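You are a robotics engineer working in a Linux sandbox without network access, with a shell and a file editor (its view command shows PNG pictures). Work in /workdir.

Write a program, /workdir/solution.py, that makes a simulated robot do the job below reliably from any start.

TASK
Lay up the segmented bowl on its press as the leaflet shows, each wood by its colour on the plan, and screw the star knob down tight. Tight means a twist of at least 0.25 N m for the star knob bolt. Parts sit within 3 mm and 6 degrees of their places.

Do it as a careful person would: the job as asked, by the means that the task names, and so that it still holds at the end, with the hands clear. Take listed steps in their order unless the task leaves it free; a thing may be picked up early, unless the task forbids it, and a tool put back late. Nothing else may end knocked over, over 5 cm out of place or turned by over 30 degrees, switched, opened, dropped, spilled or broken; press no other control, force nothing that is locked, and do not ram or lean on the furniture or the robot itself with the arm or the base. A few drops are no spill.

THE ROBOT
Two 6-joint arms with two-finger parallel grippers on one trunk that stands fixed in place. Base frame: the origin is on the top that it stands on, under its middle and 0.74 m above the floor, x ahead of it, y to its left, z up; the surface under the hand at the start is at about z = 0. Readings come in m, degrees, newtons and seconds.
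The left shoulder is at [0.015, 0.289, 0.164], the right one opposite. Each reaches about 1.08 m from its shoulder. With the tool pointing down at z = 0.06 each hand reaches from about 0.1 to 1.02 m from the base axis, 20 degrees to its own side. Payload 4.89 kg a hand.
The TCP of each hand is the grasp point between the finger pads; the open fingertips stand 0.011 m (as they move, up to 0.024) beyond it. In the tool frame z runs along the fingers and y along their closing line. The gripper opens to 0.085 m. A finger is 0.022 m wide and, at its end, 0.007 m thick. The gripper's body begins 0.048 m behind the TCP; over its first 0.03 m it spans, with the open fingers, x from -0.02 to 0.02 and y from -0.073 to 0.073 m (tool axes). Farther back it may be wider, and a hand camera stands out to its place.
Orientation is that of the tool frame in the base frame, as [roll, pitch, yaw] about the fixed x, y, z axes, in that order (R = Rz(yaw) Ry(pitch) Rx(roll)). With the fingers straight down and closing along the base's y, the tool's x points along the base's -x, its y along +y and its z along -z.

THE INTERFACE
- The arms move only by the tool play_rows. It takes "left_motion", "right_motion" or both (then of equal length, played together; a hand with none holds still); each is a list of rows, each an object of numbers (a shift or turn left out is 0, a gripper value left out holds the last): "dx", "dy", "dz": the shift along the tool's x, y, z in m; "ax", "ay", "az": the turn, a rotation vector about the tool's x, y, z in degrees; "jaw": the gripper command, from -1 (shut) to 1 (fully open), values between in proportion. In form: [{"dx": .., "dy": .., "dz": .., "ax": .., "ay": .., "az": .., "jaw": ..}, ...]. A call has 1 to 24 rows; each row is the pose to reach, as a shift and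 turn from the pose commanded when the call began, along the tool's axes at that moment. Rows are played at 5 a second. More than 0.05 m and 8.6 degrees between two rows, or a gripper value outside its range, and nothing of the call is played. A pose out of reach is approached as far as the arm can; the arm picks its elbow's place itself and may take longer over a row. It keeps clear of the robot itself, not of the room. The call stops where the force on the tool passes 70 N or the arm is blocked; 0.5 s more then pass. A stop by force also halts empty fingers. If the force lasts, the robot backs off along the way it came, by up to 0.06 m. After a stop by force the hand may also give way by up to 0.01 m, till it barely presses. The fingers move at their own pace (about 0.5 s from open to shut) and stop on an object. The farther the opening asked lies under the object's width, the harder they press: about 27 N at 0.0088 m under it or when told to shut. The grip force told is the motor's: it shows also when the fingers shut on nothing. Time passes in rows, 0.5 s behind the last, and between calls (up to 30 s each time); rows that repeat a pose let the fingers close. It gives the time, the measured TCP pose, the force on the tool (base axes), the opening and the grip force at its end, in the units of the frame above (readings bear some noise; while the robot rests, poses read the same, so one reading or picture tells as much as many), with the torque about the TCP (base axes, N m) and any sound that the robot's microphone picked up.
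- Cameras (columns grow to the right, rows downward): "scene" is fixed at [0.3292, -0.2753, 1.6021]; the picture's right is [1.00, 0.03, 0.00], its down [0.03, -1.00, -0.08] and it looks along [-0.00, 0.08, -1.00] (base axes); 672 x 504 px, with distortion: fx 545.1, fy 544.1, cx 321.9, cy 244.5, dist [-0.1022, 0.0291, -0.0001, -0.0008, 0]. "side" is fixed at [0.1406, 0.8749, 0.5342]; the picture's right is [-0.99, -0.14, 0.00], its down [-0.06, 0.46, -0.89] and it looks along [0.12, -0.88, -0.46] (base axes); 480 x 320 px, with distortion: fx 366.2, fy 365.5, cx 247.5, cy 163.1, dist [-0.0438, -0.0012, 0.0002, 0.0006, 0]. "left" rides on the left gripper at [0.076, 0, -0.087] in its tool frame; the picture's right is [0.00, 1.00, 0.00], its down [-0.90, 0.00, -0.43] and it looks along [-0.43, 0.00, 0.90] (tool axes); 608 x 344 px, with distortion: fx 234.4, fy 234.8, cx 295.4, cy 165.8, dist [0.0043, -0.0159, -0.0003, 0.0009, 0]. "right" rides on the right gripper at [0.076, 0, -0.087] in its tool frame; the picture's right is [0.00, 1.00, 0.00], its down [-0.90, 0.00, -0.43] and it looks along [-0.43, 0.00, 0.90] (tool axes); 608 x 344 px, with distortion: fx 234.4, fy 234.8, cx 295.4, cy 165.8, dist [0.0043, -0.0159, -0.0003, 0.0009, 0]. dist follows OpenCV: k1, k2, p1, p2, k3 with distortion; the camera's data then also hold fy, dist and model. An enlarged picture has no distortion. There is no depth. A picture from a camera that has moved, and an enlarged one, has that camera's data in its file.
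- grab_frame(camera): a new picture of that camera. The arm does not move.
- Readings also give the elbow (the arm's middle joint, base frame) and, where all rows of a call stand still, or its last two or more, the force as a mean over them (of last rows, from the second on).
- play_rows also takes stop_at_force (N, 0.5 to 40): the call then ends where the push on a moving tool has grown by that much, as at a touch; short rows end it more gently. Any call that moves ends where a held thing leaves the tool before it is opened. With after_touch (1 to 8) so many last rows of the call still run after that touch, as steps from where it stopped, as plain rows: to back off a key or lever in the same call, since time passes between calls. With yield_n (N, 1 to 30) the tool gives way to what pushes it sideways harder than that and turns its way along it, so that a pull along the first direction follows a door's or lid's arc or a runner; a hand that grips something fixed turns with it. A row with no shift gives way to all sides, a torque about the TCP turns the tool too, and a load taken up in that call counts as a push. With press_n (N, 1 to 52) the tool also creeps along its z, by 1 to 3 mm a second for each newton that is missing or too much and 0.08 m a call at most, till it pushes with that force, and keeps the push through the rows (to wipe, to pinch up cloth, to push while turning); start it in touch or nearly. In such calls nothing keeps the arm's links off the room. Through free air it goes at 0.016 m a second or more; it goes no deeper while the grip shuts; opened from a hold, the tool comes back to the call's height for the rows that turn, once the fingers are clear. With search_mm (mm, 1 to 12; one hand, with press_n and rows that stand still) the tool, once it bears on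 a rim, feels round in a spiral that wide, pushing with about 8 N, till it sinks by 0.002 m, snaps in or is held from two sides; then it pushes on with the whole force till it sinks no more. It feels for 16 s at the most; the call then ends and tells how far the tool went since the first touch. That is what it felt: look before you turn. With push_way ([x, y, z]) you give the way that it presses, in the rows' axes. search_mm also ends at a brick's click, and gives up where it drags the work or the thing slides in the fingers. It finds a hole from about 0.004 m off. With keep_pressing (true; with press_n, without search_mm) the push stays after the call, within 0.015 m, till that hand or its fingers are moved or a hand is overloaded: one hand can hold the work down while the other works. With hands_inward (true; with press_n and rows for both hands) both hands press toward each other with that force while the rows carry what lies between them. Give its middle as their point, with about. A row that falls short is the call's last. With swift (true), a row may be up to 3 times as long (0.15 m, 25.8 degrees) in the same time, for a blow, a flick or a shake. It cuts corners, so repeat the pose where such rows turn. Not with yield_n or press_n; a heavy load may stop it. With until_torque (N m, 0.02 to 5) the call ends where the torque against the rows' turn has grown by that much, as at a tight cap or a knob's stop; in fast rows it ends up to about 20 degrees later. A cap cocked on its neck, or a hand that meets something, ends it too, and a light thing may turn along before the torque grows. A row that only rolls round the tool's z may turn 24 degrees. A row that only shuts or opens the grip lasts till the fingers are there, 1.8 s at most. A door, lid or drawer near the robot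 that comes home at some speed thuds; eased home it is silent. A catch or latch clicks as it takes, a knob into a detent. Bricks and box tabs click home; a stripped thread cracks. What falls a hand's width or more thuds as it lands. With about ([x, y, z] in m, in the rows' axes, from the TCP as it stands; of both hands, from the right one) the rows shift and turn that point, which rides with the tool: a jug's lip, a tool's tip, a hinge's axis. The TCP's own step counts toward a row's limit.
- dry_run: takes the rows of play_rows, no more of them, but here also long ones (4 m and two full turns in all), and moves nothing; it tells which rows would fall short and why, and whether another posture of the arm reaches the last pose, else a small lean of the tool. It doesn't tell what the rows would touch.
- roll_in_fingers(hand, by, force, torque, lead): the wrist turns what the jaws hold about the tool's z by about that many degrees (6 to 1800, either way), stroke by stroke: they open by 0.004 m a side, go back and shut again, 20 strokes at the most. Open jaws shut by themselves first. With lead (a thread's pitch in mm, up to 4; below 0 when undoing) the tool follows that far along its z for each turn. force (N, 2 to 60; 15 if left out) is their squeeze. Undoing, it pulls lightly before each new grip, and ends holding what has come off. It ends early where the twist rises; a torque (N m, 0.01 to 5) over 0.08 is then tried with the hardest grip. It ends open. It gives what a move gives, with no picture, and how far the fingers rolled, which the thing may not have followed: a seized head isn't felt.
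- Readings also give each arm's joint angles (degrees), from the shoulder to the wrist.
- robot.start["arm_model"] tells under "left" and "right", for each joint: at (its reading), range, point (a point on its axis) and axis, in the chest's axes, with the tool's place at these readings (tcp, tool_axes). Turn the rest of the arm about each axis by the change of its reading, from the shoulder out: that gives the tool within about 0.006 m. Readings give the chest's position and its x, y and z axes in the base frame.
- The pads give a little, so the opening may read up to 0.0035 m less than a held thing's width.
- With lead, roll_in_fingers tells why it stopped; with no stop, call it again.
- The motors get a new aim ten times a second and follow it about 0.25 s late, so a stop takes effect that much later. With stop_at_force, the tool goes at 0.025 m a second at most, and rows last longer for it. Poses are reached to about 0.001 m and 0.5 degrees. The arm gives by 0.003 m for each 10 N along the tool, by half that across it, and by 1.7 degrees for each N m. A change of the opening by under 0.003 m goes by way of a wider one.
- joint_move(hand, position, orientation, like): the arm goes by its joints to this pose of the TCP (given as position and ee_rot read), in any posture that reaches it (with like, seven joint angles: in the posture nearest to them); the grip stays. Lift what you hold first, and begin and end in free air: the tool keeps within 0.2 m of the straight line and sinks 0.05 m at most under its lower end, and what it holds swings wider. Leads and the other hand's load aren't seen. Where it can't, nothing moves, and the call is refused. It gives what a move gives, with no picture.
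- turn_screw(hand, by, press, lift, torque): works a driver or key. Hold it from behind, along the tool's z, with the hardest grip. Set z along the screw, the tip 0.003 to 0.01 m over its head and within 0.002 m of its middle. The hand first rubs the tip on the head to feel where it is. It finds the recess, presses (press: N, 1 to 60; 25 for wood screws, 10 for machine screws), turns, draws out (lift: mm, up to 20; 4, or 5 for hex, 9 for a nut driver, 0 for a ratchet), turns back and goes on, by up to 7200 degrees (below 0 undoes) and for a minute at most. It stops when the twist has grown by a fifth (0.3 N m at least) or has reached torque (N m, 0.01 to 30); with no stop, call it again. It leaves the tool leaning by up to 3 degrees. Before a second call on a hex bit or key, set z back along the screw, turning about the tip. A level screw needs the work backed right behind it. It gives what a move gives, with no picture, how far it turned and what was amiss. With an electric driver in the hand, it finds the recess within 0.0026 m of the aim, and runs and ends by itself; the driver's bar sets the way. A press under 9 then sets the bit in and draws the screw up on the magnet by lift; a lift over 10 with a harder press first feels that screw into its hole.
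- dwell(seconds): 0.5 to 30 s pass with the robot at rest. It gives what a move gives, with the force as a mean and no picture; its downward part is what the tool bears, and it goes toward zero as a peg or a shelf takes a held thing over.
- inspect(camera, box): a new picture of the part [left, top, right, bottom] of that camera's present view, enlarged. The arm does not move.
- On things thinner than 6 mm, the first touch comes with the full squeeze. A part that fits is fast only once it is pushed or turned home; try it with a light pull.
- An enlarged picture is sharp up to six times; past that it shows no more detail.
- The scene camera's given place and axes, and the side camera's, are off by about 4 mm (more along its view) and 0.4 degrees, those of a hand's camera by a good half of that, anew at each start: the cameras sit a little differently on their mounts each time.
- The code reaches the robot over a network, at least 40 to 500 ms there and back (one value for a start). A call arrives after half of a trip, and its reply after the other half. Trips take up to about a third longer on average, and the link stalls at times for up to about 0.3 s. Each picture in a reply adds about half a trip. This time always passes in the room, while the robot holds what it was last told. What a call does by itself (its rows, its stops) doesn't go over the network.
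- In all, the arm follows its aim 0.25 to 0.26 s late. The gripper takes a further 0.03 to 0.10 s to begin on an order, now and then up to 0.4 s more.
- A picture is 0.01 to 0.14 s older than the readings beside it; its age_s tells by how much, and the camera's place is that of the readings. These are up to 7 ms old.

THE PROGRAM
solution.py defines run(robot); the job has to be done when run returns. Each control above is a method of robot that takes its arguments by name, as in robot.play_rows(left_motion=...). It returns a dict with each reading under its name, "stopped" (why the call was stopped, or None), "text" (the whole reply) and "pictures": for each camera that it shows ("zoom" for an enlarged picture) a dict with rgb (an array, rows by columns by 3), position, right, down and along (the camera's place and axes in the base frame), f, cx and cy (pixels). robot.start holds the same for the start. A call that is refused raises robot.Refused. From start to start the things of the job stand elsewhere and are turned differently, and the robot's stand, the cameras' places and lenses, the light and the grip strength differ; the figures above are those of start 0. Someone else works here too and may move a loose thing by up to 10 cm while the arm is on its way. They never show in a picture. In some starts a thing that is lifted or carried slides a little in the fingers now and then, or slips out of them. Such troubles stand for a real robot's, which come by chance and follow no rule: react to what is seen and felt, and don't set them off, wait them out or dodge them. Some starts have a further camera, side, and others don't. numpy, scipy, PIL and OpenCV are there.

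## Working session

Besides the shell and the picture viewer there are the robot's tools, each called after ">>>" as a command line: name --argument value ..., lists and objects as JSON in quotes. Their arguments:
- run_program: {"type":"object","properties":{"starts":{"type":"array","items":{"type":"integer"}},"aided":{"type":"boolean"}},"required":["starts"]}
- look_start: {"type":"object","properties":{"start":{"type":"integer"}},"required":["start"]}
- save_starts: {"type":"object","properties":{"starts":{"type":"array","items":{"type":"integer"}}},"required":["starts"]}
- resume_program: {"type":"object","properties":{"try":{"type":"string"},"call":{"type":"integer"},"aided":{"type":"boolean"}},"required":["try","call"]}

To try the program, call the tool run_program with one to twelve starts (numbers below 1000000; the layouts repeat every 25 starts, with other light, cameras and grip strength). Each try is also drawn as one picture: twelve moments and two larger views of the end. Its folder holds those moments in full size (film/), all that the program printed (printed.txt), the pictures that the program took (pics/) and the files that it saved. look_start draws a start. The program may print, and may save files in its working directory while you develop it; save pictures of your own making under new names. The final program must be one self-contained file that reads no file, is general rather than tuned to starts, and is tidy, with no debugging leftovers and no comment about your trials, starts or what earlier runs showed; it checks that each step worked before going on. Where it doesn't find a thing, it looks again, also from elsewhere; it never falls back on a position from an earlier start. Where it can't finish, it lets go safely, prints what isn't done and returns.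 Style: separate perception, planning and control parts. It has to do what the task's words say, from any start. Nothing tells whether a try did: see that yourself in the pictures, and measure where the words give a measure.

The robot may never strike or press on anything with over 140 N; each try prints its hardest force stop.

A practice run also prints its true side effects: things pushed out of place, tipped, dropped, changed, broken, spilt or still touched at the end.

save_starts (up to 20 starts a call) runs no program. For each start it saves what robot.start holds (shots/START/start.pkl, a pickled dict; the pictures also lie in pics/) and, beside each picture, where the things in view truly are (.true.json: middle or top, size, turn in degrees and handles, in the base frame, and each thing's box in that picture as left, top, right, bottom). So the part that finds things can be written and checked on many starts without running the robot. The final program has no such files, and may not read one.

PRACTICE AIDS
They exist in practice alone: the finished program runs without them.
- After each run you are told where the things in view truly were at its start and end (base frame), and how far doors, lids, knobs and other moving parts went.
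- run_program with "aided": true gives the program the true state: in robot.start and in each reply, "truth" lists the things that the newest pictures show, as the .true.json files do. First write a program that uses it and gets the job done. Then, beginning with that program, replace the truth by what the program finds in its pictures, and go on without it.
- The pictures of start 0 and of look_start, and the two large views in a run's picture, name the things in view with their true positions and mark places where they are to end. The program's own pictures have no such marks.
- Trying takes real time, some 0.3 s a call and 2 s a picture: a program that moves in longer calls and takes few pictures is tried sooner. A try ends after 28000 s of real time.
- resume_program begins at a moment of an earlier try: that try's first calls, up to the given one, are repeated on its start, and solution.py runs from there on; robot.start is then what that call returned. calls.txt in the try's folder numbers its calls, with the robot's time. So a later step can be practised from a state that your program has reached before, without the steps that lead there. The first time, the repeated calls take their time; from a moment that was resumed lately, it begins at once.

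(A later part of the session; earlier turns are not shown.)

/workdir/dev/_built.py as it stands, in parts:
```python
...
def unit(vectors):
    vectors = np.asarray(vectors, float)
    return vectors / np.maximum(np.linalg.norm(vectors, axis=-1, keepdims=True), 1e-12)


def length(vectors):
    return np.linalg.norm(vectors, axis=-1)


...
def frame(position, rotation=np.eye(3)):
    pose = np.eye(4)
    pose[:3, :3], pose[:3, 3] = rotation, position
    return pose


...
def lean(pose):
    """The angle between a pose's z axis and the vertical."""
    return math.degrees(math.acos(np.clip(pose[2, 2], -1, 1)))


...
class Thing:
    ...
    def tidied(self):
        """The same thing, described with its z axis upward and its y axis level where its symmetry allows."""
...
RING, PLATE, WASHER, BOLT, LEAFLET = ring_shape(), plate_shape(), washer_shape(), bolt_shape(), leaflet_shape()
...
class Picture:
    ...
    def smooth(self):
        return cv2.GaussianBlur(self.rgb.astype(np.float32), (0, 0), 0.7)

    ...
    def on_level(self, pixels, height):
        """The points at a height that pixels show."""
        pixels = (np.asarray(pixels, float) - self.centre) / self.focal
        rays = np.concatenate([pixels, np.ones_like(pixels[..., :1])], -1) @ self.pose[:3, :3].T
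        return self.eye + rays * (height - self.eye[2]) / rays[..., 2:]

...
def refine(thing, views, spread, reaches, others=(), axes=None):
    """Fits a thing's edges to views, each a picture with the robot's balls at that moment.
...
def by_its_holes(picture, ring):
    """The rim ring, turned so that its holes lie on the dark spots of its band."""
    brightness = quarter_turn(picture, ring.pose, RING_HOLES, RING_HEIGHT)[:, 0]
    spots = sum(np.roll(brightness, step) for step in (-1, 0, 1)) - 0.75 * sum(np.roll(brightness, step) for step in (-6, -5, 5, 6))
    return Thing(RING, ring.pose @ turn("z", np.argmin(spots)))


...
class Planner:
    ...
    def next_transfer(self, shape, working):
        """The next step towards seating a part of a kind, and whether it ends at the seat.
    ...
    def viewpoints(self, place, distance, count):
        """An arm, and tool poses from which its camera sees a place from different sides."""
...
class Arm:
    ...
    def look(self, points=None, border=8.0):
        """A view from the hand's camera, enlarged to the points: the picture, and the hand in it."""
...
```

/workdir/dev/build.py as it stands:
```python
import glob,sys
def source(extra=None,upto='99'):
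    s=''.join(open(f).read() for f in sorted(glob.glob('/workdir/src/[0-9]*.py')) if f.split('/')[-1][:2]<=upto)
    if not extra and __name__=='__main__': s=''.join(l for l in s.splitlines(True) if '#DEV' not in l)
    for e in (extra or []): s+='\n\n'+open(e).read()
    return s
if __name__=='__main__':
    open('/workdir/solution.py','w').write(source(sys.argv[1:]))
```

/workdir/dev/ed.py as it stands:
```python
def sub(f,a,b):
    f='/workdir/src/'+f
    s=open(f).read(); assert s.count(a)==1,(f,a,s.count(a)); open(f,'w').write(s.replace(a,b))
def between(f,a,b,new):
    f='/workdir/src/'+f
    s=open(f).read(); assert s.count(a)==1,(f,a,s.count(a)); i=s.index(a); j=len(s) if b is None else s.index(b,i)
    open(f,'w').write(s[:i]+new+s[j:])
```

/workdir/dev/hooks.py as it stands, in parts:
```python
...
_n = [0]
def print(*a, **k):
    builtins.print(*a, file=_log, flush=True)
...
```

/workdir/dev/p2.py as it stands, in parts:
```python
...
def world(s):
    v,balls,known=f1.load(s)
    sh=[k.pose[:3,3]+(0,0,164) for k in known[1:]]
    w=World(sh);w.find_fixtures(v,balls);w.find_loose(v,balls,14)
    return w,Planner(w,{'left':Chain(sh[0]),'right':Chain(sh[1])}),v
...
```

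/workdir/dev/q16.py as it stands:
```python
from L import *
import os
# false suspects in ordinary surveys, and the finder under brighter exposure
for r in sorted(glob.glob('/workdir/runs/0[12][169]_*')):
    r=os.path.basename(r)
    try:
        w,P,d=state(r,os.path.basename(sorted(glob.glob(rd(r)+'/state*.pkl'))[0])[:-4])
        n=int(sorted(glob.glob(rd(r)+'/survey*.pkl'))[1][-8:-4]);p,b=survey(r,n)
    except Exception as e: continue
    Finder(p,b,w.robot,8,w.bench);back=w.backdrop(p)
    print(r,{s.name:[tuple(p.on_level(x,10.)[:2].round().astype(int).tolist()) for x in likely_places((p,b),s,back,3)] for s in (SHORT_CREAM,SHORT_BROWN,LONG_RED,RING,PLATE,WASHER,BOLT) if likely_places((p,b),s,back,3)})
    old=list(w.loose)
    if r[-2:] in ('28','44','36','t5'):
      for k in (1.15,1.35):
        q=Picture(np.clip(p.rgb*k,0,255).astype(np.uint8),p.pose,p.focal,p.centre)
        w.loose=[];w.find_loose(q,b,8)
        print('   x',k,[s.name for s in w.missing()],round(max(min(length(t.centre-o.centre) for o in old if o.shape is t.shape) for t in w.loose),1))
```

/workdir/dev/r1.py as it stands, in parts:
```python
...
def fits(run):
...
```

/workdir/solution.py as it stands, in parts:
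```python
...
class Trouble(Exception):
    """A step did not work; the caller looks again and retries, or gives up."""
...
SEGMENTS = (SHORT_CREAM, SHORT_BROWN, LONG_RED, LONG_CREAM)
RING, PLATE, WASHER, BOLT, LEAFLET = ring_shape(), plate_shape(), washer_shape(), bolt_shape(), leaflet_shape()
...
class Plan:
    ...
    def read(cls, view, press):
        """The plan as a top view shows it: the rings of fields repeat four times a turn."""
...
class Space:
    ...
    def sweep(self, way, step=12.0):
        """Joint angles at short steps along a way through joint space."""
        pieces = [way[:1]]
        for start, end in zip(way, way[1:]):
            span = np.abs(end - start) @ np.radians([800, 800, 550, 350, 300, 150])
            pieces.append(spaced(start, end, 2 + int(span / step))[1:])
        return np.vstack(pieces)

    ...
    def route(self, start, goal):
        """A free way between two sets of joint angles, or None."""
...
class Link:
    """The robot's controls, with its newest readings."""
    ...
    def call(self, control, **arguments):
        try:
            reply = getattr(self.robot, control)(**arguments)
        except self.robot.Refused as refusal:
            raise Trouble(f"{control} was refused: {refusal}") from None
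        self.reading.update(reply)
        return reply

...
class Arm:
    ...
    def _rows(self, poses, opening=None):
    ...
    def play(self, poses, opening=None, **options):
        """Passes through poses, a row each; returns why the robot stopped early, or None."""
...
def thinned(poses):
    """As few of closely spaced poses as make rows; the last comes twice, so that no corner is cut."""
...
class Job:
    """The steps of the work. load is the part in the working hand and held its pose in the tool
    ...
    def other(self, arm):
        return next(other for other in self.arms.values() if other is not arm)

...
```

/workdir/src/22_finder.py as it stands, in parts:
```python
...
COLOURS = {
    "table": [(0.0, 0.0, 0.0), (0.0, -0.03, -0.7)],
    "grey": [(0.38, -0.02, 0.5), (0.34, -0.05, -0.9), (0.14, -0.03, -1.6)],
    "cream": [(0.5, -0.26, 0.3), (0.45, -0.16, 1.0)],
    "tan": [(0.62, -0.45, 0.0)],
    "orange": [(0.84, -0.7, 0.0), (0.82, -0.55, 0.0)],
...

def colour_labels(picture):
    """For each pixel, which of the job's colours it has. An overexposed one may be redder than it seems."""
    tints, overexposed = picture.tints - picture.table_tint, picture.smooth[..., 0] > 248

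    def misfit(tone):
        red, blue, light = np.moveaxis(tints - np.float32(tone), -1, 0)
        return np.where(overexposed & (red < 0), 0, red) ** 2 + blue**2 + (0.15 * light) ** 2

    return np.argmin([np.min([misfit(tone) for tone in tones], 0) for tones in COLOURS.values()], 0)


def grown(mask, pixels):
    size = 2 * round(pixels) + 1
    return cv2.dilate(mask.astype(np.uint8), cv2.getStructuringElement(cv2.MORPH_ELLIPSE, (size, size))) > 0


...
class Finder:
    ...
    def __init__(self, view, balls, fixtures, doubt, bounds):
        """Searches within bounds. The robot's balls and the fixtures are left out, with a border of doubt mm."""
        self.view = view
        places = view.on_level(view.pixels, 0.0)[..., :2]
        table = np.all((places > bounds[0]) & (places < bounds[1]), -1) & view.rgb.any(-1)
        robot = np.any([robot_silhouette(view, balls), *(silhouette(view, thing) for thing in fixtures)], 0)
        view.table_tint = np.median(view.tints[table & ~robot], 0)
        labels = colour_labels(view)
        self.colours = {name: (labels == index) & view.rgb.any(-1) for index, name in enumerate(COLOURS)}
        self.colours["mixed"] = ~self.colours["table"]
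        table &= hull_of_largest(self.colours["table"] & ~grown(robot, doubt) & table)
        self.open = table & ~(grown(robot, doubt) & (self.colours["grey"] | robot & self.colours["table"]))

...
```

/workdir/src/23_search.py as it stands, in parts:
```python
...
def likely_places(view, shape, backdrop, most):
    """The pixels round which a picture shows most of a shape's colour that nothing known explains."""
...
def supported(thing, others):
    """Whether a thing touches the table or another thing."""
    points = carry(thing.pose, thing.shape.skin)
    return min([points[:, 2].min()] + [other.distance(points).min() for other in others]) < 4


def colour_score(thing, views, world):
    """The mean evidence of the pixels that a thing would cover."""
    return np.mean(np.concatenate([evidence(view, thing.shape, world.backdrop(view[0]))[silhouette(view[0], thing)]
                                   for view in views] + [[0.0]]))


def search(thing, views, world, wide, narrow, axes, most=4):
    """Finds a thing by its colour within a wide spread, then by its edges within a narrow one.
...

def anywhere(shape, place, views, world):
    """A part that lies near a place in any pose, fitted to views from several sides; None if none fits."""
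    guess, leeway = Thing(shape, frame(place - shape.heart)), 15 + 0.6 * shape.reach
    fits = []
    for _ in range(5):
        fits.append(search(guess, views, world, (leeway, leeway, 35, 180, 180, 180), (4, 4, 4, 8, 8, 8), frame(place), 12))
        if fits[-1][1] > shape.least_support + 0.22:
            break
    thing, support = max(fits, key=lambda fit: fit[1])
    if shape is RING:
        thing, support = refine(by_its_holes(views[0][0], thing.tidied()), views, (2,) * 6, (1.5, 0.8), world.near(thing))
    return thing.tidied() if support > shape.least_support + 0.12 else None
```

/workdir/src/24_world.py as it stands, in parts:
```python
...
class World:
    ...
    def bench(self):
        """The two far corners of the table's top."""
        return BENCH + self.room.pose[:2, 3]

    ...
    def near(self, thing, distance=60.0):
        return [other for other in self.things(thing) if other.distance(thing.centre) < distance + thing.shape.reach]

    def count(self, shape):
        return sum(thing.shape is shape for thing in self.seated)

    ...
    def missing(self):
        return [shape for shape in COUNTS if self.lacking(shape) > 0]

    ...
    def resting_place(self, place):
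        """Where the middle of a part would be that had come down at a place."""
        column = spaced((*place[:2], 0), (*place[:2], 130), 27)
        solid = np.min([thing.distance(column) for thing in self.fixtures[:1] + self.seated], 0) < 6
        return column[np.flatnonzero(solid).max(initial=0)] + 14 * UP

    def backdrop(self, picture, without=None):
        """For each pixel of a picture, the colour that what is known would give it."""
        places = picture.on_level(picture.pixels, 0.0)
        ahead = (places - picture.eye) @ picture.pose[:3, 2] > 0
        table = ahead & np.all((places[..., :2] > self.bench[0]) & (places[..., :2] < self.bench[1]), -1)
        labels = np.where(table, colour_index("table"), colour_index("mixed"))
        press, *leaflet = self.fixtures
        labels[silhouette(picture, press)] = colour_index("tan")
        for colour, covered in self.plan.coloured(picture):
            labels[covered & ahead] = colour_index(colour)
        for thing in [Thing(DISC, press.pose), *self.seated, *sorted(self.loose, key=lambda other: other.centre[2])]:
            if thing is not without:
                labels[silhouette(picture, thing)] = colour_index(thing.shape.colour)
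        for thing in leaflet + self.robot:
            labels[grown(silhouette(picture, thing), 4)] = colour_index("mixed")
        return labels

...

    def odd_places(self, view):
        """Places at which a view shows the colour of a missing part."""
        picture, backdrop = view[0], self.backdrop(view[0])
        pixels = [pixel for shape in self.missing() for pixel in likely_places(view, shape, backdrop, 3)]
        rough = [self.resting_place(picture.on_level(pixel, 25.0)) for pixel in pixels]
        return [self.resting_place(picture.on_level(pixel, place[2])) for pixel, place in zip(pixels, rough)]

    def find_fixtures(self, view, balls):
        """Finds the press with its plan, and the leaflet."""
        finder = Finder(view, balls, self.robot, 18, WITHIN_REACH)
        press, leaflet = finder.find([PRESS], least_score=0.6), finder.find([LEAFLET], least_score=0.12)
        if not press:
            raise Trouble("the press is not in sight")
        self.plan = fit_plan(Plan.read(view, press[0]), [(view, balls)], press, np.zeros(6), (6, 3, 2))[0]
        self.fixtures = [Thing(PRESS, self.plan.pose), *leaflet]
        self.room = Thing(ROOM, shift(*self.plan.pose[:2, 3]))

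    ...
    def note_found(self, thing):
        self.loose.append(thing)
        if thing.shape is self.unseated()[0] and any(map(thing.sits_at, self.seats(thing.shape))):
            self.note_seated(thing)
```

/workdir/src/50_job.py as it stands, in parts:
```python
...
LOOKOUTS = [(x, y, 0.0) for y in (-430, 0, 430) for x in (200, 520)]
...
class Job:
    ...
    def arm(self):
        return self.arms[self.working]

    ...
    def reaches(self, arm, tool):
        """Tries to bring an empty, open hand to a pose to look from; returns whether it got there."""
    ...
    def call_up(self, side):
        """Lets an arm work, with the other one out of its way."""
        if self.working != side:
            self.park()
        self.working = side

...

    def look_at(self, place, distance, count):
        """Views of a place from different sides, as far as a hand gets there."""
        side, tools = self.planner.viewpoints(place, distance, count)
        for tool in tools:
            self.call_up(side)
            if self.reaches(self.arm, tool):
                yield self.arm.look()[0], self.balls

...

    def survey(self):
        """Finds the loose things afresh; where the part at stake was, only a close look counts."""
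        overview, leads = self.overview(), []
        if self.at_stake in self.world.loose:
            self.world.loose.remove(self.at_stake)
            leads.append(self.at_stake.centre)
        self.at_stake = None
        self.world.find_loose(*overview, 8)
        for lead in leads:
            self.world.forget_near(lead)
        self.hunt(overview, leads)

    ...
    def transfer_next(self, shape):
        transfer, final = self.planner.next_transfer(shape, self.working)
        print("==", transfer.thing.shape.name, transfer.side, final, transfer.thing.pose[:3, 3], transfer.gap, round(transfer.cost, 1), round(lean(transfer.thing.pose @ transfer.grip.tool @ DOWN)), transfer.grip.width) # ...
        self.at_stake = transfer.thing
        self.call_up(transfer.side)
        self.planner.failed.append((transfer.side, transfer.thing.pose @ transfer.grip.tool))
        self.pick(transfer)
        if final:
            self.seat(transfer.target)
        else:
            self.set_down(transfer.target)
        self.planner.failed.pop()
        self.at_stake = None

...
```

```bash
cd /workdir/dev; cat > e.py <<'E'
from ed import *
between('22_finder.py','def colour_labels','def grown','''def colour_labels(picture):
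    """For each pixel, which of the job's colours it has."""
    tints, weights = picture.tints - picture.table_tint, np.array([1, 1, 0.15], np.float32)
    return np.argmin([np.min([np.sum(((tints - np.float32(tint)) * weights) ** 2, -1) for tint in tones], 0)
                      for tones in COLOURS.values()], 0)


''')
sub('22_finder.py','''        self.colours["mixed"] = ''','''        overexposed = view.smooth[..., :2].min(-1) > 235
        self.colours["cream"] |= overexposed & self.colours["grey"]
        self.colours["mixed"] = ''')
between('23_search.py','def anywhere',None,'''def anywhere(shape, place, views, world):
    """A part that lies near a place in any pose, fitted to views from several sides; None if none fits."""
    guess, leeway = Thing(shape, frame(place - shape.heart)), hunting_leeway(shape)
    thing, support = None, shape.least_support + 0.1
    for attempt in range(5):
        fit, borne_out = search(guess, views, world, (leeway, leeway, 35, 180, 180, 180), (4, 4, 4, 8, 8, 8),
                                frame(place), 12)
        if shape is RING:
            fit, borne_out = refine(by_its_holes(views[0][0], fit.tidied()), views, (2,) * 6, (1.5, 0.8), world.near(fit))
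        coloured = colour_score(fit, views, world) > 0.15
        if coloured and borne_out > support and supported(fit, world.near(fit)):
            thing, support = fit.tidied(), borne_out
        if support > shape.least_support + 0.2 or (attempt and not coloured and thing is None):
            break
    return thing
''')
sub('23_search.py','def anywhere','''def hunting_leeway(shape):
    """How far from a suspect place a part is searched for."""
    return 15 + 0.6 * shape.reach


def anywhere''')
sub('24_world.py','''np.all((places[..., :2] > self.bench[0]) & (places[..., :2] < self.bench[1]), -1)''',
 '''np.all((places[..., :2] > self.bench[0] + 12) & (places[..., :2] < self.bench[1] - 12), -1)''')
between('24_world.py','    def odd_places','    def find_fixtures','''    def odd_places(self, view):
        """Places at which a view shows the colour of a missing part; what it sees at a flat angle does not count."""
        picture, backdrop = view[0], self.backdrop(view[0])
        pixels = [pixel for shape in self.missing() for pixel in likely_places(view, shape, backdrop, 4)]
        rough = [self.resting_place(picture.on_level(pixel, 25.0)) for pixel in pixels]
        places = [self.resting_place(picture.on_level(pixel, place[2])) for pixel, place in zip(pixels, rough)]
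        return [place for place in places if unit(picture.eye - place)[2] > 0.55]

''')
between('50_job.py','    def look_at','    def survey','''    def look_at(self, place, distance, count, border):
        """Views of a place and a border round it from different sides, as far as a hand gets there."""
        side, tools = self.planner.viewpoints(place, distance, count)
        for tool in tools:
            self.call_up(side)
            if self.reaches(self.arm, tool):
                yield self.arm.look(place[None], border)[0], self.balls

    def suspects(self, overview, leads):
        """Places at which a missing part may lie: seen from above, last known, or seen from a hand."""
        yield from self.world.odd_places(overview)
        yield from map(self.world.resting_place, leads)
        for lookout in leads + LOOKOUTS:
            for view in self.look_at(np.array(lookout), 220, 2, 1000):
                yield from self.world.odd_places(view)

    def hunt(self, overview, leads):
        """Looks closely at one suspect place after another, until no part is missing."""
        suspects, visited = self.suspects(overview, leads), []
        while self.world.missing() and len(visited) < 14 and (place := next(suspects, None)) is not None:
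            if all(length(place - other) > 20 for other in visited):
                visited.append(place)
                largest = max(self.world.missing(), key=lambda shape: shape.reach)
                views = list(self.look_at(place, 70 + largest.reach, 3, 2 * largest.reach + hunting_leeway(largest)))
                for shape in self.world.missing() if views else ():
                    thing = anywhere(shape, place, views, self.world)
                    print("   hunt", shape.name, place, len(views), thing and (thing.centre, lean(thing.pose))) #DEV
                    if thing is not None:
                        self.world.note_found(thing)

''')
sub('50_job.py','''        transfer, final = self.planner.next_transfer(shape, self.working)
''','''        self.at_stake = next((thing for thing in self.world.loose if thing.shape is shape and not thing.at_ease), None)
        transfer, final = self.planner.next_transfer(shape, self.working)
''')
E
python e.py; python q15.py; python q16.py | grep -B1 " x "
```

```text
101 -0.55 True True
102 -0.01 False True
103 -0.57 True True
(array([162.33,   0.48,  15.5 ]), 89.8820573839677, np.float64(0.4547100852796618), np.True_) 7.348479270935059
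[array([163.94,   2.35,  14.  ]), array([323.18,  17.14,  34.  ])]
left False 9.863663646928511 32 44.8820573839677 45.000000000000014 [240.  90.   0.]
short brown segment 2 (array([295.26, 389.98,  15.21]), (295, 390, 16), 0.4, np.float64(0.89), np.True_) 5.0
long red segment 2 (array([206.46,  61.04,  15.33]), (207, 61, 16), 0.3, np.float64(0.91), np.True_) 5.0
short cream segment 3 (array([280.53, -33.37,  33.63]), (281, -33, 34), 0.2, np.float64(0.62), np.True_) 7.3
long red segment 3 (array([391.63,  42.54,  33.69]), (392, 42, 34), 0.4, np.float64(0.69), np.True_) 7.4
short brown segment 3 (array([ 378.47, -214.79,   21.98]), (379, -215, 22), 90.0, np.float64(0.87), np.True_) 7.0
long cream segment 3 (array([423.46, -35.88,  49.45]), (424, -36, 49), 25.4, np.float64(0.76), np.True_) 6.8
016_start5 {'washer': [(291, -235), (287, -262), (308, -219)]}
   x 1.15 [] 8.5
   x 1.35 [] 8.5
--
021_start28 {'washer': [(7, 262), (-14, 276), (330, 22)]}
   x 1.15 [] 1.0
   x 1.35 [] 1.0
--
021_start36 {'washer': [(25, 635), (365, -155)]}
   x 1.15 [] 1.0
   x 1.35 [] 0.0
--
021_start44 {'washer': [(368, -276), (315, -298), (320, 34)]}
   x 1.15 [] 0.0
   x 1.35 [] 0.0
```

```bash
cd /workdir/dev; python - <<'E'
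from ed import *
sub('23_search.py','thing, support = None, shape.least_support + 0.1','thing, support = None, shape.least_support')
E
cat > t7.py <<'E'
# stress test: lets go of loads at random points of the carry
_R = [None]
_go = Job.go
def _dropping_go(self, arm, goal, opening=None):
    if _R[0] is None: _R[0] = np.random.default_rng(int(abs(self.link.robot.start['pictures']['scene']['position'][0]) * 1e6) + SEED)
    load = self.load if arm.side == self.working else None
    if load is None or getattr(load.shape, 'drops', 0) >= 1 + (load.shape in (WASHER,)) or _R[0].random() > (0.15 if load.shape in SEGMENTS else 0.75):
        return _go(self, arm, goal, opening)
    load.shape.drops = getattr(load.shape, 'drops', 0) + 1
    joints = goal if goal.ndim == 1 else arm.chain.joints(goal)[0]
    space = self.planner.space(arm.side, arm.opening, load, self.held, self.other(arm).balls)
    way = space.route(arm.joints, joints)
    poses = []
    for leg in zip(way, way[1:]): poses += thinned(arm.chain.tools(space.sweep(np.array(leg), 4.0)))
    k = int(_R[0].integers(1, len(poses) + 1))
    if k > 3: arm.play(poses[:k - 3])
    rows = arm._rows(poses[max(0, k - 3):k] + [poses[k - 1]] * 4)
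    r = next(iter(rows.values()))
    r[-5]['jaw'] = float(min(1, 2 * (arm.opening + 10) / 85 - 1)); r[-1]['jaw'] = -1.0
    self.link.call('play_rows', **rows)
    print('DROPPED', load.shape.name, (arm.pose @ self.held)[:3, 3], k, len(poses))
    raise Trouble('test drop')
Job.go = _dropping_go
_call2 = Link.call
def _truth(self, control, **a):
    r = _call2(self, control, **a)
    if control == 'inspect' and a.get('camera') == 'scene' and r.get('truth'):
        open('truth.txt', 'a').write(f'{_n[0]} {r["truth"]}\n')
    return r
Link.call = _truth
SEED = 1
E
python build.py hooks.py t7.py; python -c "compile(open('/workdir/solution.py').read(),'s','exec')"
```

```text
(no output)
```

>>> run_program --starts '[6,8,13,14,16,17,18,3]' --aided true

```text
start 6: the program ran to its end; ended at 1613 s after 820 calls; force stops 0; side effects: none; picture: runs/022_start6/film.png
truly, at the start (base frame, m): short cream segment middle [0.173, 0.018, 0.016], turned 77.0 degrees; short brown segment middle [0.252, 0.12, 0.016], turned -102.0 degrees; short cream segment middle [0.107, 0.189, 0.016], turned -168.0 degrees; short brown segment middle [0.257, 0.04, 0.016], turned -120.0 degrees; short cream segment middle [0.129, 0.114, 0.016], turned -54.0 degrees; short brown segment middle [0.36, 0.059, 0.016], turned -83.0 degrees; short cream segment middle [0.239, -0.074, 0.016], turned -106.0 degrees; short brown segment middle [0.217, 0.223, 0.016], turned -74.0 degrees; long red segment middle [0.426, 0.044, 0.016], turned -83.0 degrees; long cream segment middle [0.539, 0.173, 0.011], turned -57.0 degrees; long red segment middle [0.429, 0.255, 0.016], turned -76.0 degrees; long cream segment middle [0.371, 0.25, 0.011], turned -97.0 degrees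; long red segment middle [0.548, 0.073, 0.016], turned -101.0 degrees; long cream segment middle [0.458, 0.136, 0.011], turned -79.0 degrees; long red segment middle [0.514, -0.034, 0.016], turned -73.0 degrees; long cream segment middle [0.542, 0.277, 0.011], turned -52.0 degrees
truly, at the end (base frame, m): short cream segment middle [0.322, -0.15, 0.047], turned 89.0 degrees; short brown segment middle [0.339, -0.191, 0.047], turned 134.0 degrees; short cream segment middle [0.38, -0.208, 0.047], turned 180.0 degrees; short brown segment middle [0.421, -0.191, 0.047], turned -135.0 degrees; short cream segment middle [0.438, -0.15, 0.047], turned -90.0 degrees; short brown segment middle [0.421, -0.109, 0.047], turned -43.0 degrees; short cream segment middle [0.38, -0.092, 0.047], turned 0.0 degrees; short brown segment middle [0.339, -0.109, 0.047], turned 46.0 degrees; long red segment middle [0.316, -0.123, 0.069], turned 67.0 degrees; long cream segment middle [0.445, -0.122, 0.065], turned -68.0 degrees; long red segment middle [0.354, -0.215, 0.069], turned 159.0 degrees; long cream segment middle [0.315, -0.176, 0.065], turned 112.0 degrees; long red segment middle [0.407, -0.085, 0.069], turned -23.0 degrees; long cream segment middle [0.407, -0.215, 0.065], turned -157.0 degrees; long red segment middle [0.445, -0.177, 0.069], turned -112.0 degrees; long cream segment middle [0.353, -0.085, 0.065], turned 22.0 degrees

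start 8: the program ran to its end; ended at 9131 s after 2024 calls; force stops 0; side effects: none; picture: runs/022_start8/film.png
truly, at the start (base frame, m): short cream segment middle [0.237, 0.025, 0.016], turned -94.0 degrees; short brown segment middle [0.306, 0.183, 0.016], turned -66.0 degrees; short cream segment middle [0.124, 0.21, 0.016], turned -76.0 degrees; short brown segment middle [0.311, 0.084, 0.016], turned -71.0 degrees; short cream segment middle [0.229, 0.166, 0.016], turned 38.0 degrees; short brown segment middle [0.367, 0.067, 0.016], turned 86.0 degrees; short cream segment middle [0.186, -0.068, 0.016], turned -101.0 degrees; short brown segment middle [0.209, 0.328, 0.016], turned 54.0 degrees; long red segment middle [0.427, 0.03, 0.016], turned -103.0 degrees; long cream segment middle [0.552, 0.172, 0.011], turned -71.0 degrees; long red segment middle [0.382, 0.259, 0.016], turned -94.0 degrees; long cream segment middle [0.389, 0.373, 0.011], turned 39.0 degrees; long red segment middle [0.542, 0.017, 0.016], turned 85.0 degrees; long cream segment middle [0.467, 0.152, 0.011], turned -74.0 degrees; long red segment middle [0.486, 0.042, 0.016], turned -95.0 degrees; long cream segment middle [0.518, 0.309, 0.011], turned 70.0 degrees
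truly, at the end (base frame, m): short cream segment middle [0.38, -0.092, 0.048], turned 0.0 degrees; short brown segment middle [0.306, 0.183, 0.016], turned -66.0 degrees; short cream segment middle [0.38, -0.208, 0.048], turned 180.0 degrees; short brown segment middle [0.311, 0.084, 0.016], turned -71.0 degrees; short cream segment middle [0.4, -0.047, 0.032], turned -29.0 degrees; short brown segment middle [0.367, 0.067, 0.016], turned 86.0 degrees; short cream segment middle [0.438, -0.15, 0.048], turned -90.0 degrees; short brown segment middle [0.209, 0.328, 0.016], turned 54.0 degrees; long red segment middle [0.427, 0.03, 0.016], turned -103.0 degrees; long cream segment middle [0.552, 0.172, 0.011], turned -71.0 degrees; long red segment middle [0.382, 0.259, 0.016], turned -94.0 degrees; long cream segment middle [0.389, 0.373, 0.011], turned 39.0 degrees; long red segment middle [0.542, 0.017, 0.016], turned 85.0 degrees; long cream segment middle [0.467, 0.152, 0.011], turned -74.0 degrees; long red segment middle [0.486, 0.042, 0.016], turned -95.0 degrees; long cream segment middle [0.518, 0.309, 0.011], turned 70.0 degrees

start 13: the program ran to its end; ended at 1796 s after 812 calls; force stops 0; side effects: sb holder was pushed out of place; picture: runs/022_start13/film.png
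truly, at the start (base frame, m): short cream segment middle [0.164, 0.111, 0.016], turned 122.0 degrees; short brown segment middle [0.278, 0.214, 0.016], turned -38.0 degrees; short cream segment middle [0.246, 0.399, 0.016], turned 166.0 degrees; short brown segment middle [0.365, 0.24, 0.016], turned -71.0 degrees; short cream segment middle [0.168, 0.267, 0.016], turned 147.0 degrees; short brown segment middle [0.378, 0.158, 0.016], turned -96.0 degrees; short cream segment middle [0.258, 0.105, 0.016], turned -124.0 degrees; short brown segment middle [0.401, 0.449, 0.016], turned 89.0 degrees; long red segment middle [0.436, 0.129, 0.016], turned 73.0 degrees; long cream segment middle [0.511, 0.249, 0.011], turned -99.0 degrees; long red segment middle [0.3, 0.308, 0.016], turned -87.0 degrees; long cream segment middle [0.399, 0.344, 0.011], turned -66.0 degrees; long red segment middle [0.551, 0.023, 0.016], turned 57.0 degrees; long cream segment middle [0.44, 0.233, 0.011], turned -98.0 degrees; long red segment middle [0.532, 0.147, 0.016], turned -129.0 degrees; long cream segment middle [0.509, 0.377, 0.011], turned -87.0 degrees
truly, at the end (base frame, m): short cream segment middle [0.322, -0.05, 0.047], turned 90.0 degrees; short brown segment middle [0.421, -0.009, 0.047], turned -45.0 degrees; short cream segment middle [0.38, -0.108, 0.047], turned 180.0 degrees; short brown segment middle [0.339, -0.009, 0.047], turned 47.0 degrees; short cream segment middle [0.38, 0.008, 0.047], turned 0.0 degrees; short brown segment middle [0.421, -0.092, 0.047], turned -136.0 degrees; short cream segment middle [0.438, -0.051, 0.047], turned -90.0 degrees; short brown segment middle [0.339, -0.091, 0.047], turned 134.0 degrees; long red segment middle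 [0.316, -0.024, 0.069], turned 68.0 degrees; long cream segment middle [0.407, -0.115, 0.065], turned -157.0 degrees; long red segment middle [0.445, -0.078, 0.069], turned -112.0 degrees; long cream segment middle [0.353, 0.015, 0.065], turned 22.0 degrees; long red segment middle [0.407, 0.014, 0.069], turned -24.0 degrees; long cream segment middle [0.445, -0.024, 0.065], turned -68.0 degrees; long red segment middle [0.354, -0.115, 0.069], turned 158.0 degrees; long cream segment middle [0.316, -0.077, 0.065], turned -68.0 degrees

start 14: the program ran to its end; ended at 1866 s after 858 calls; force stops 0; side effects: sb holder was pushed out of place; picture: runs/022_start14/film.png
truly, at the start (base frame, m): short cream segment middle [0.14, 0.009, 0.016], turned -62.0 degrees; short brown segment middle [0.183, 0.142, 0.016], turned -116.0 degrees; short brown segment middle [0.353, 0.233, 0.016], turned -97.0 degrees; short cream segment middle [0.222, 0.241, 0.016], turned -8.0 degrees; short brown segment middle [0.352, 0.133, 0.016], turned -105.0 degrees; short cream segment middle [0.267, 0.112, 0.016], turned -65.0 degrees; short brown segment middle [0.304, 0.346, 0.016], turned -101.0 degrees; long red segment middle [0.428, 0.145, 0.016], turned -94.0 degrees; long cream segment middle [0.477, 0.253, 0.011], turned -90.0 degrees; long red segment middle [0.433, 0.363, 0.016], turned -86.0 degrees; long cream segment middle [0.381, 0.359, 0.011], turned -86.0 degrees; long red segment middle [0.551, 0.188, 0.016], turned -103.0 degrees; long cream segment middle [0.42, 0.263, 0.011], turned -94.0 degrees; long red segment middle [0.478, 0.158, 0.016], turned -94.0 degrees; long cream segment middle [0.506, 0.37, 0.011], turned -19.0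 degrees; brown rim ring middle [0.593, -0.286, 0.006], turned 86.0 degrees
truly, at the end (base frame, m): short cream segment middle [0.38, 0.008, 0.047], turned 0.0 degrees; short brown segment middle [0.421, -0.009, 0.047], turned -44.0 degrees; short cream segment middle [0.322, -0.05, 0.047], turned 90.0 degrees; short brown segment middle [0.339, -0.009, 0.047], turned 45.0 degrees; short cream segment middle [0.38, -0.108, 0.047], turned 180.0 degrees; short brown segment middle [0.421, -0.091, 0.047], turned -135.0 degrees; short cream segment middle [0.438, -0.05, 0.047], turned -90.0 degrees; short brown segment middle [0.339, -0.091, 0.047], turned 135.0 degrees; long red segment middle [0.353, -0.115, 0.069], turned 157.0 degrees; long cream segment middle [0.445, -0.023, 0.065], turned -67.0 degrees; long red segment middle [0.315, -0.024, 0.069], turned 68.0 degrees; long cream segment middle [0.407, -0.115, 0.065], turned -157.0 degrees; long red segment middle [0.445, -0.077, 0.069], turned -112.0 degrees; long cream segment middle [0.315, -0.077, 0.065], turned 112.0 degrees; long red segment middle [0.407, 0.014, 0.069], turned -23.0 degrees; long cream segment middle [0.352, 0.015, 0.065], turned -157.0 degrees

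start 16: the program ran to its end; ended at 5700 s after 1708 calls; force stops 0; side effects: none; picture: runs/022_start16/film.png
truly, at the start (base frame, m): short cream segment middle [0.195, 0.154, 0.016], turned -66.0 degrees; short brown segment middle [0.306, 0.246, 0.016], turned -88.0 degrees; short cream segment middle [0.154, 0.294, 0.016], turned -78.0 degrees; short brown segment middle [0.363, 0.264, 0.016], turned -76.0 degrees; short cream segment middle [0.247, 0.258, 0.016], turned 88.0 degrees; short brown segment middle [0.36, 0.15, 0.016], turned -70.0 degrees; short cream segment middle [0.277, 0.171, 0.016], turned -91.0 degrees; short brown segment middle [0.277, 0.362, 0.016], turned 141.0 degrees; long red segment middle [0.418, 0.129, 0.016], turned -88.0 degrees; long cream segment middle [0.511, 0.264, 0.011], turned 143.0 degrees; long red segment middle [0.508, 0.347, 0.016], turned 155.0 degrees; long cream segment middle [0.371, 0.361, 0.011], turned -81.0 degrees; long red segment middle [0.534, 0.052, 0.016], turned -104.0 degrees; long cream segment middle [0.441, 0.254, 0.011], turned -91.0 degrees; long red segment middle [0.518, 0.142, 0.016], turned -77.0 degrees; long cream segment middle [0.406, 0.463, 0.011], turned 163.0 degrees
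truly, at the end (base frame, m): short cream segment middle [0.38, 0.008, 0.047], turned 1.0 degrees; short brown segment middle [0.421, -0.091, 0.047], turned -136.0 degrees; short brown segment middle [0.339, -0.091, 0.047], turned 134.0 degrees; short cream segment middle [0.322, -0.05, 0.047], turned 89.0 degrees; short brown segment middle [0.421, -0.009, 0.047], turned -46.0 degrees; short cream segment middle [0.438, -0.05, 0.047], turned -90.0 degrees; short brown segment middle [0.339, -0.009, 0.047], turned 45.0 degrees; long red segment middle [0.406, 0.015, 0.069], turned -21.0 degrees; long cream segment middle [0.315, -0.077, 0.065], turned 113.0 degrees; long red segment middle [0.353, -0.115, 0.069], turned 158.0 degrees; long cream segment middle [0.445, -0.023, 0.065], turned 113.0 degrees; long red segment middle [0.445, -0.076, 0.069], turned -112.0 degrees; long cream segment middle [0.407, -0.115, 0.065], turned -157.0 degrees; long red segment middle [0.315, -0.023, 0.069], turned 68.0 degrees; long cream segment middle [0.353, 0.015, 0.065], turned 22.0 degrees; brown rim ring middle [0.38, -0.05, 0.082], turned -180.0 degrees

start 17: the program ran to its end; ended at 1069 s after 628 calls; force stops 0; side effects: none; picture: runs/022_start17/film.png
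truly, at the start (base frame, m): short cream segment middle [0.198, 0.037, 0.016], turned -64.0 degrees; short brown segment middle [0.262, 0.173, 0.016], turned -84.0 degrees; short cream segment middle [0.166, 0.256, 0.016], turned 177.0 degrees; short brown segment middle [0.345, 0.123, 0.016], turned -112.0 degrees; short cream segment middle [0.202, 0.166, 0.016], turned -122.0 degrees; short brown segment middle [0.463, 0.021, 0.016], turned -79.0 degrees; short cream segment middle [0.271, 0.066, 0.016], turned -110.0 degrees; short brown segment middle [0.358, 0.263, 0.016], turned 64.0 degrees; long red segment middle [0.551, -0.048, 0.016], turned -101.0 degrees; long cream segment middle [0.488, 0.144, 0.011], turned -82.0 degrees; long red segment middle [0.424, 0.24, 0.016], turned -87.0 degrees; long cream segment middle [0.455, 0.372, 0.011], turned -121.0 degrees; long red segment middle [0.563, 0.151, 0.016], turned -145.0 degrees; long cream segment middle [0.418, 0.143, 0.011], turned -80.0 degrees; long red segment middle [0.541, 0.047, 0.016], turned -103.0 degrees; long cream segment middle [0.563, 0.239, 0.011], turned 50.0 degrees
truly, at the end (base frame, m): short cream segment middle [0.38, -0.092, 0.047], turned -1.0 degrees; short brown segment middle [0.339, -0.191, 0.047], turned 133.0 degrees; short cream segment middle [0.322, -0.15, 0.047], turned 89.0 degrees; short brown segment middle [0.421, -0.191, 0.047], turned -136.0 degrees; short cream segment middle [0.38, -0.208, 0.047], turned 180.0 degrees; short brown segment middle [0.421, -0.109, 0.047], turned -45.0 degrees; short cream segment middle [0.438, -0.15, 0.047], turned -89.0 degrees; short brown segment middle [0.339, -0.109, 0.047], turned 45.0 degrees; long red segment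 middle [0.445, -0.177, 0.069], turned -113.0 degrees; long cream segment middle [0.406, -0.215, 0.065], turned -157.0 degrees; long red segment middle [0.315, -0.123, 0.069], turned 67.0 degrees; long cream segment middle [0.315, -0.176, 0.065], turned 112.0 degrees; long red segment middle [0.352, -0.215, 0.069], turned 156.0 degrees; long cream segment middle [0.445, -0.123, 0.065], turned -67.0 degrees; long red segment middle [0.407, -0.085, 0.069], turned -22.0 degrees; long cream segment middle [0.353, -0.085, 0.065], turned 23.0 degrees

start 18: the program ran to its end; ended at 2824 s after 1329 calls; force stops 0; side effects: none; picture: runs/022_start18/film.png
truly, at the start (base frame, m): short cream segment middle [0.132, 0.057, 0.016], turned 167.0 degrees; short brown segment middle [0.245, 0.295, 0.016], turned 80.0 degrees; short cream segment middle [0.05, 0.287, 0.016], turned 21.0 degrees; short brown segment middle [0.317, 0.242, 0.016], turned -89.0 degrees; short cream segment middle [0.031, 0.205, 0.016], turned -64.0 degrees; short brown segment middle [0.352, 0.135, 0.016], turned -94.0 degrees; short cream segment middle [0.257, 0.117, 0.016], turned 2.0 degrees; short brown segment middle [0.306, 0.38, 0.016], turned 47.0 degrees; long red segment middle [0.424, 0.12, 0.016], turned 104.0 degrees; long cream segment middle [0.509, 0.254, 0.011], turned -139.0 degrees; long red segment middle [0.43, 0.342, 0.016], turned 82.0 degrees; long cream segment middle [0.339, 0.458, 0.011], turned -152.0 degrees; long red segment middle [0.549, 0.005, 0.016], turned 74.0 degrees; long cream segment middle [0.42, 0.225, 0.011], turned -96.0 degrees; long red segment middle [0.519, 0.168, 0.016], turned -88.0 degrees; long cream segment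 middle [0.523, 0.342, 0.011], turned 69.0 degrees
truly, at the end (base frame, m): short cream segment middle [0.322, -0.05, 0.047], turned 90.0 degrees; short brown segment middle [0.339, -0.091, 0.047], turned 134.0 degrees; short cream segment middle [0.38, -0.108, 0.047], turned -180.0 degrees; short brown segment middle [0.421, -0.009, 0.047], turned -44.0 degrees; short cream segment middle [0.438, -0.05, 0.047], turned -90.0 degrees; short brown segment middle [0.421, -0.091, 0.047], turned -135.0 degrees; short cream segment middle [0.38, 0.008, 0.047], turned 1.0 degrees; short brown segment middle [0.339, -0.009, 0.048], turned 45.0 degrees; long red segment middle [0.353, -0.114, 0.069], turned 158.0 degrees; long cream segment middle [0.406, -0.114, 0.065], turned -158.0 degrees; long red segment middle [0.407, 0.015, 0.069], turned -22.0 degrees; long cream segment middle [0.315, -0.077, 0.065], turned 113.0 degrees; long red segment middle [0.315, -0.023, 0.069], turned 68.0 degrees; long cream segment middle [0.445, -0.023, 0.065], turned -68.0 degrees; long red segment middle [0.444, -0.076, 0.069], turned -114.0 degrees; long cream segment middle [0.353, 0.014, 0.065], turned 22.0 degrees

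start 3: the program ran to its end; ended at 748 s after 288 calls; force stops 0; side effects: none; picture: runs/022_start3/film.png
truly, at the start (base frame, m): short cream segment middle [0.188, 0.077, 0.016], turned 67.0 degrees; short brown segment middle [0.22, 0.175, 0.016], turned -32.0 degrees; short cream segment middle [0.007, 0.262, 0.016], turned -4.0 degrees; short brown segment middle [0.266, 0.08, 0.016], turned -75.0 degrees; short cream segment middle [0.111, 0.162, 0.016], turned 97.0 degrees; short brown segment middle [0.329, 0.144, 0.016], turned -100.0 degrees; short cream segment middle [0.14, -0.077, 0.016], turned 96.0 degrees; short brown segment middle [0.216, 0.255, 0.016], turned 179.0 degrees; long red segment middle [0.384, 0.097, 0.016], turned -81.0 degrees; long cream segment middle [0.48, 0.193, 0.011], turned 40.0 degrees; long red segment middle [0.382, 0.298, 0.016], turned -88.0 degrees; long cream segment middle [0.311, 0.328, 0.011], turned 112.0 degrees; long red segment middle [0.507, 0.06, 0.016], turned -135.0 degrees; long cream segment middle [0.397, 0.188, 0.011], turned -98.0 degrees; long red segment middle [0.434, 0.08, 0.016], turned -89.0 degrees; long cream segment middle [0.461, 0.313, 0.011], turned 35.0 degrees
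truly, at the end (base frame, m): short cream segment middle [0.33, -0.042, 0.048], turned 0.0 degrees; short brown segment middle [0.22, 0.175, 0.016], turned -32.0 degrees; short cream segment middle [0.007, 0.262, 0.016], turned -4.0 degrees; short brown segment middle [0.266, 0.08, 0.016], turned -75.0 degrees; short cream segment middle [0.325, -0.114, 0.044], turned -147.0 degrees; short brown segment middle [0.329, 0.144, 0.016], turned -100.0 degrees; short cream segment middle [0.272, -0.1, 0.048], turned 90.0 degrees; short brown segment middle [0.216, 0.255, 0.016], turned 179.0 degrees; long red segment middle [0.384, 0.097, 0.016], turned -81.0 degrees; long cream segment middle [0.48, 0.193, 0.011], turned 40.0 degrees; long red segment middle [0.382, 0.298, 0.016], turned -88.0 degrees; long cream segment middle [0.311, 0.328, 0.011], turned 112.0 degrees; long red segment middle [0.507, 0.06, 0.016], turned -135.0 degrees; long cream segment middle [0.397, 0.188, 0.011], turned -98.0 degrees; long red segment middle [0.434, 0.08, 0.016], turned -89.0 degrees; long cream segment middle [0.461, 0.313, 0.011], turned 35.0 degrees
```

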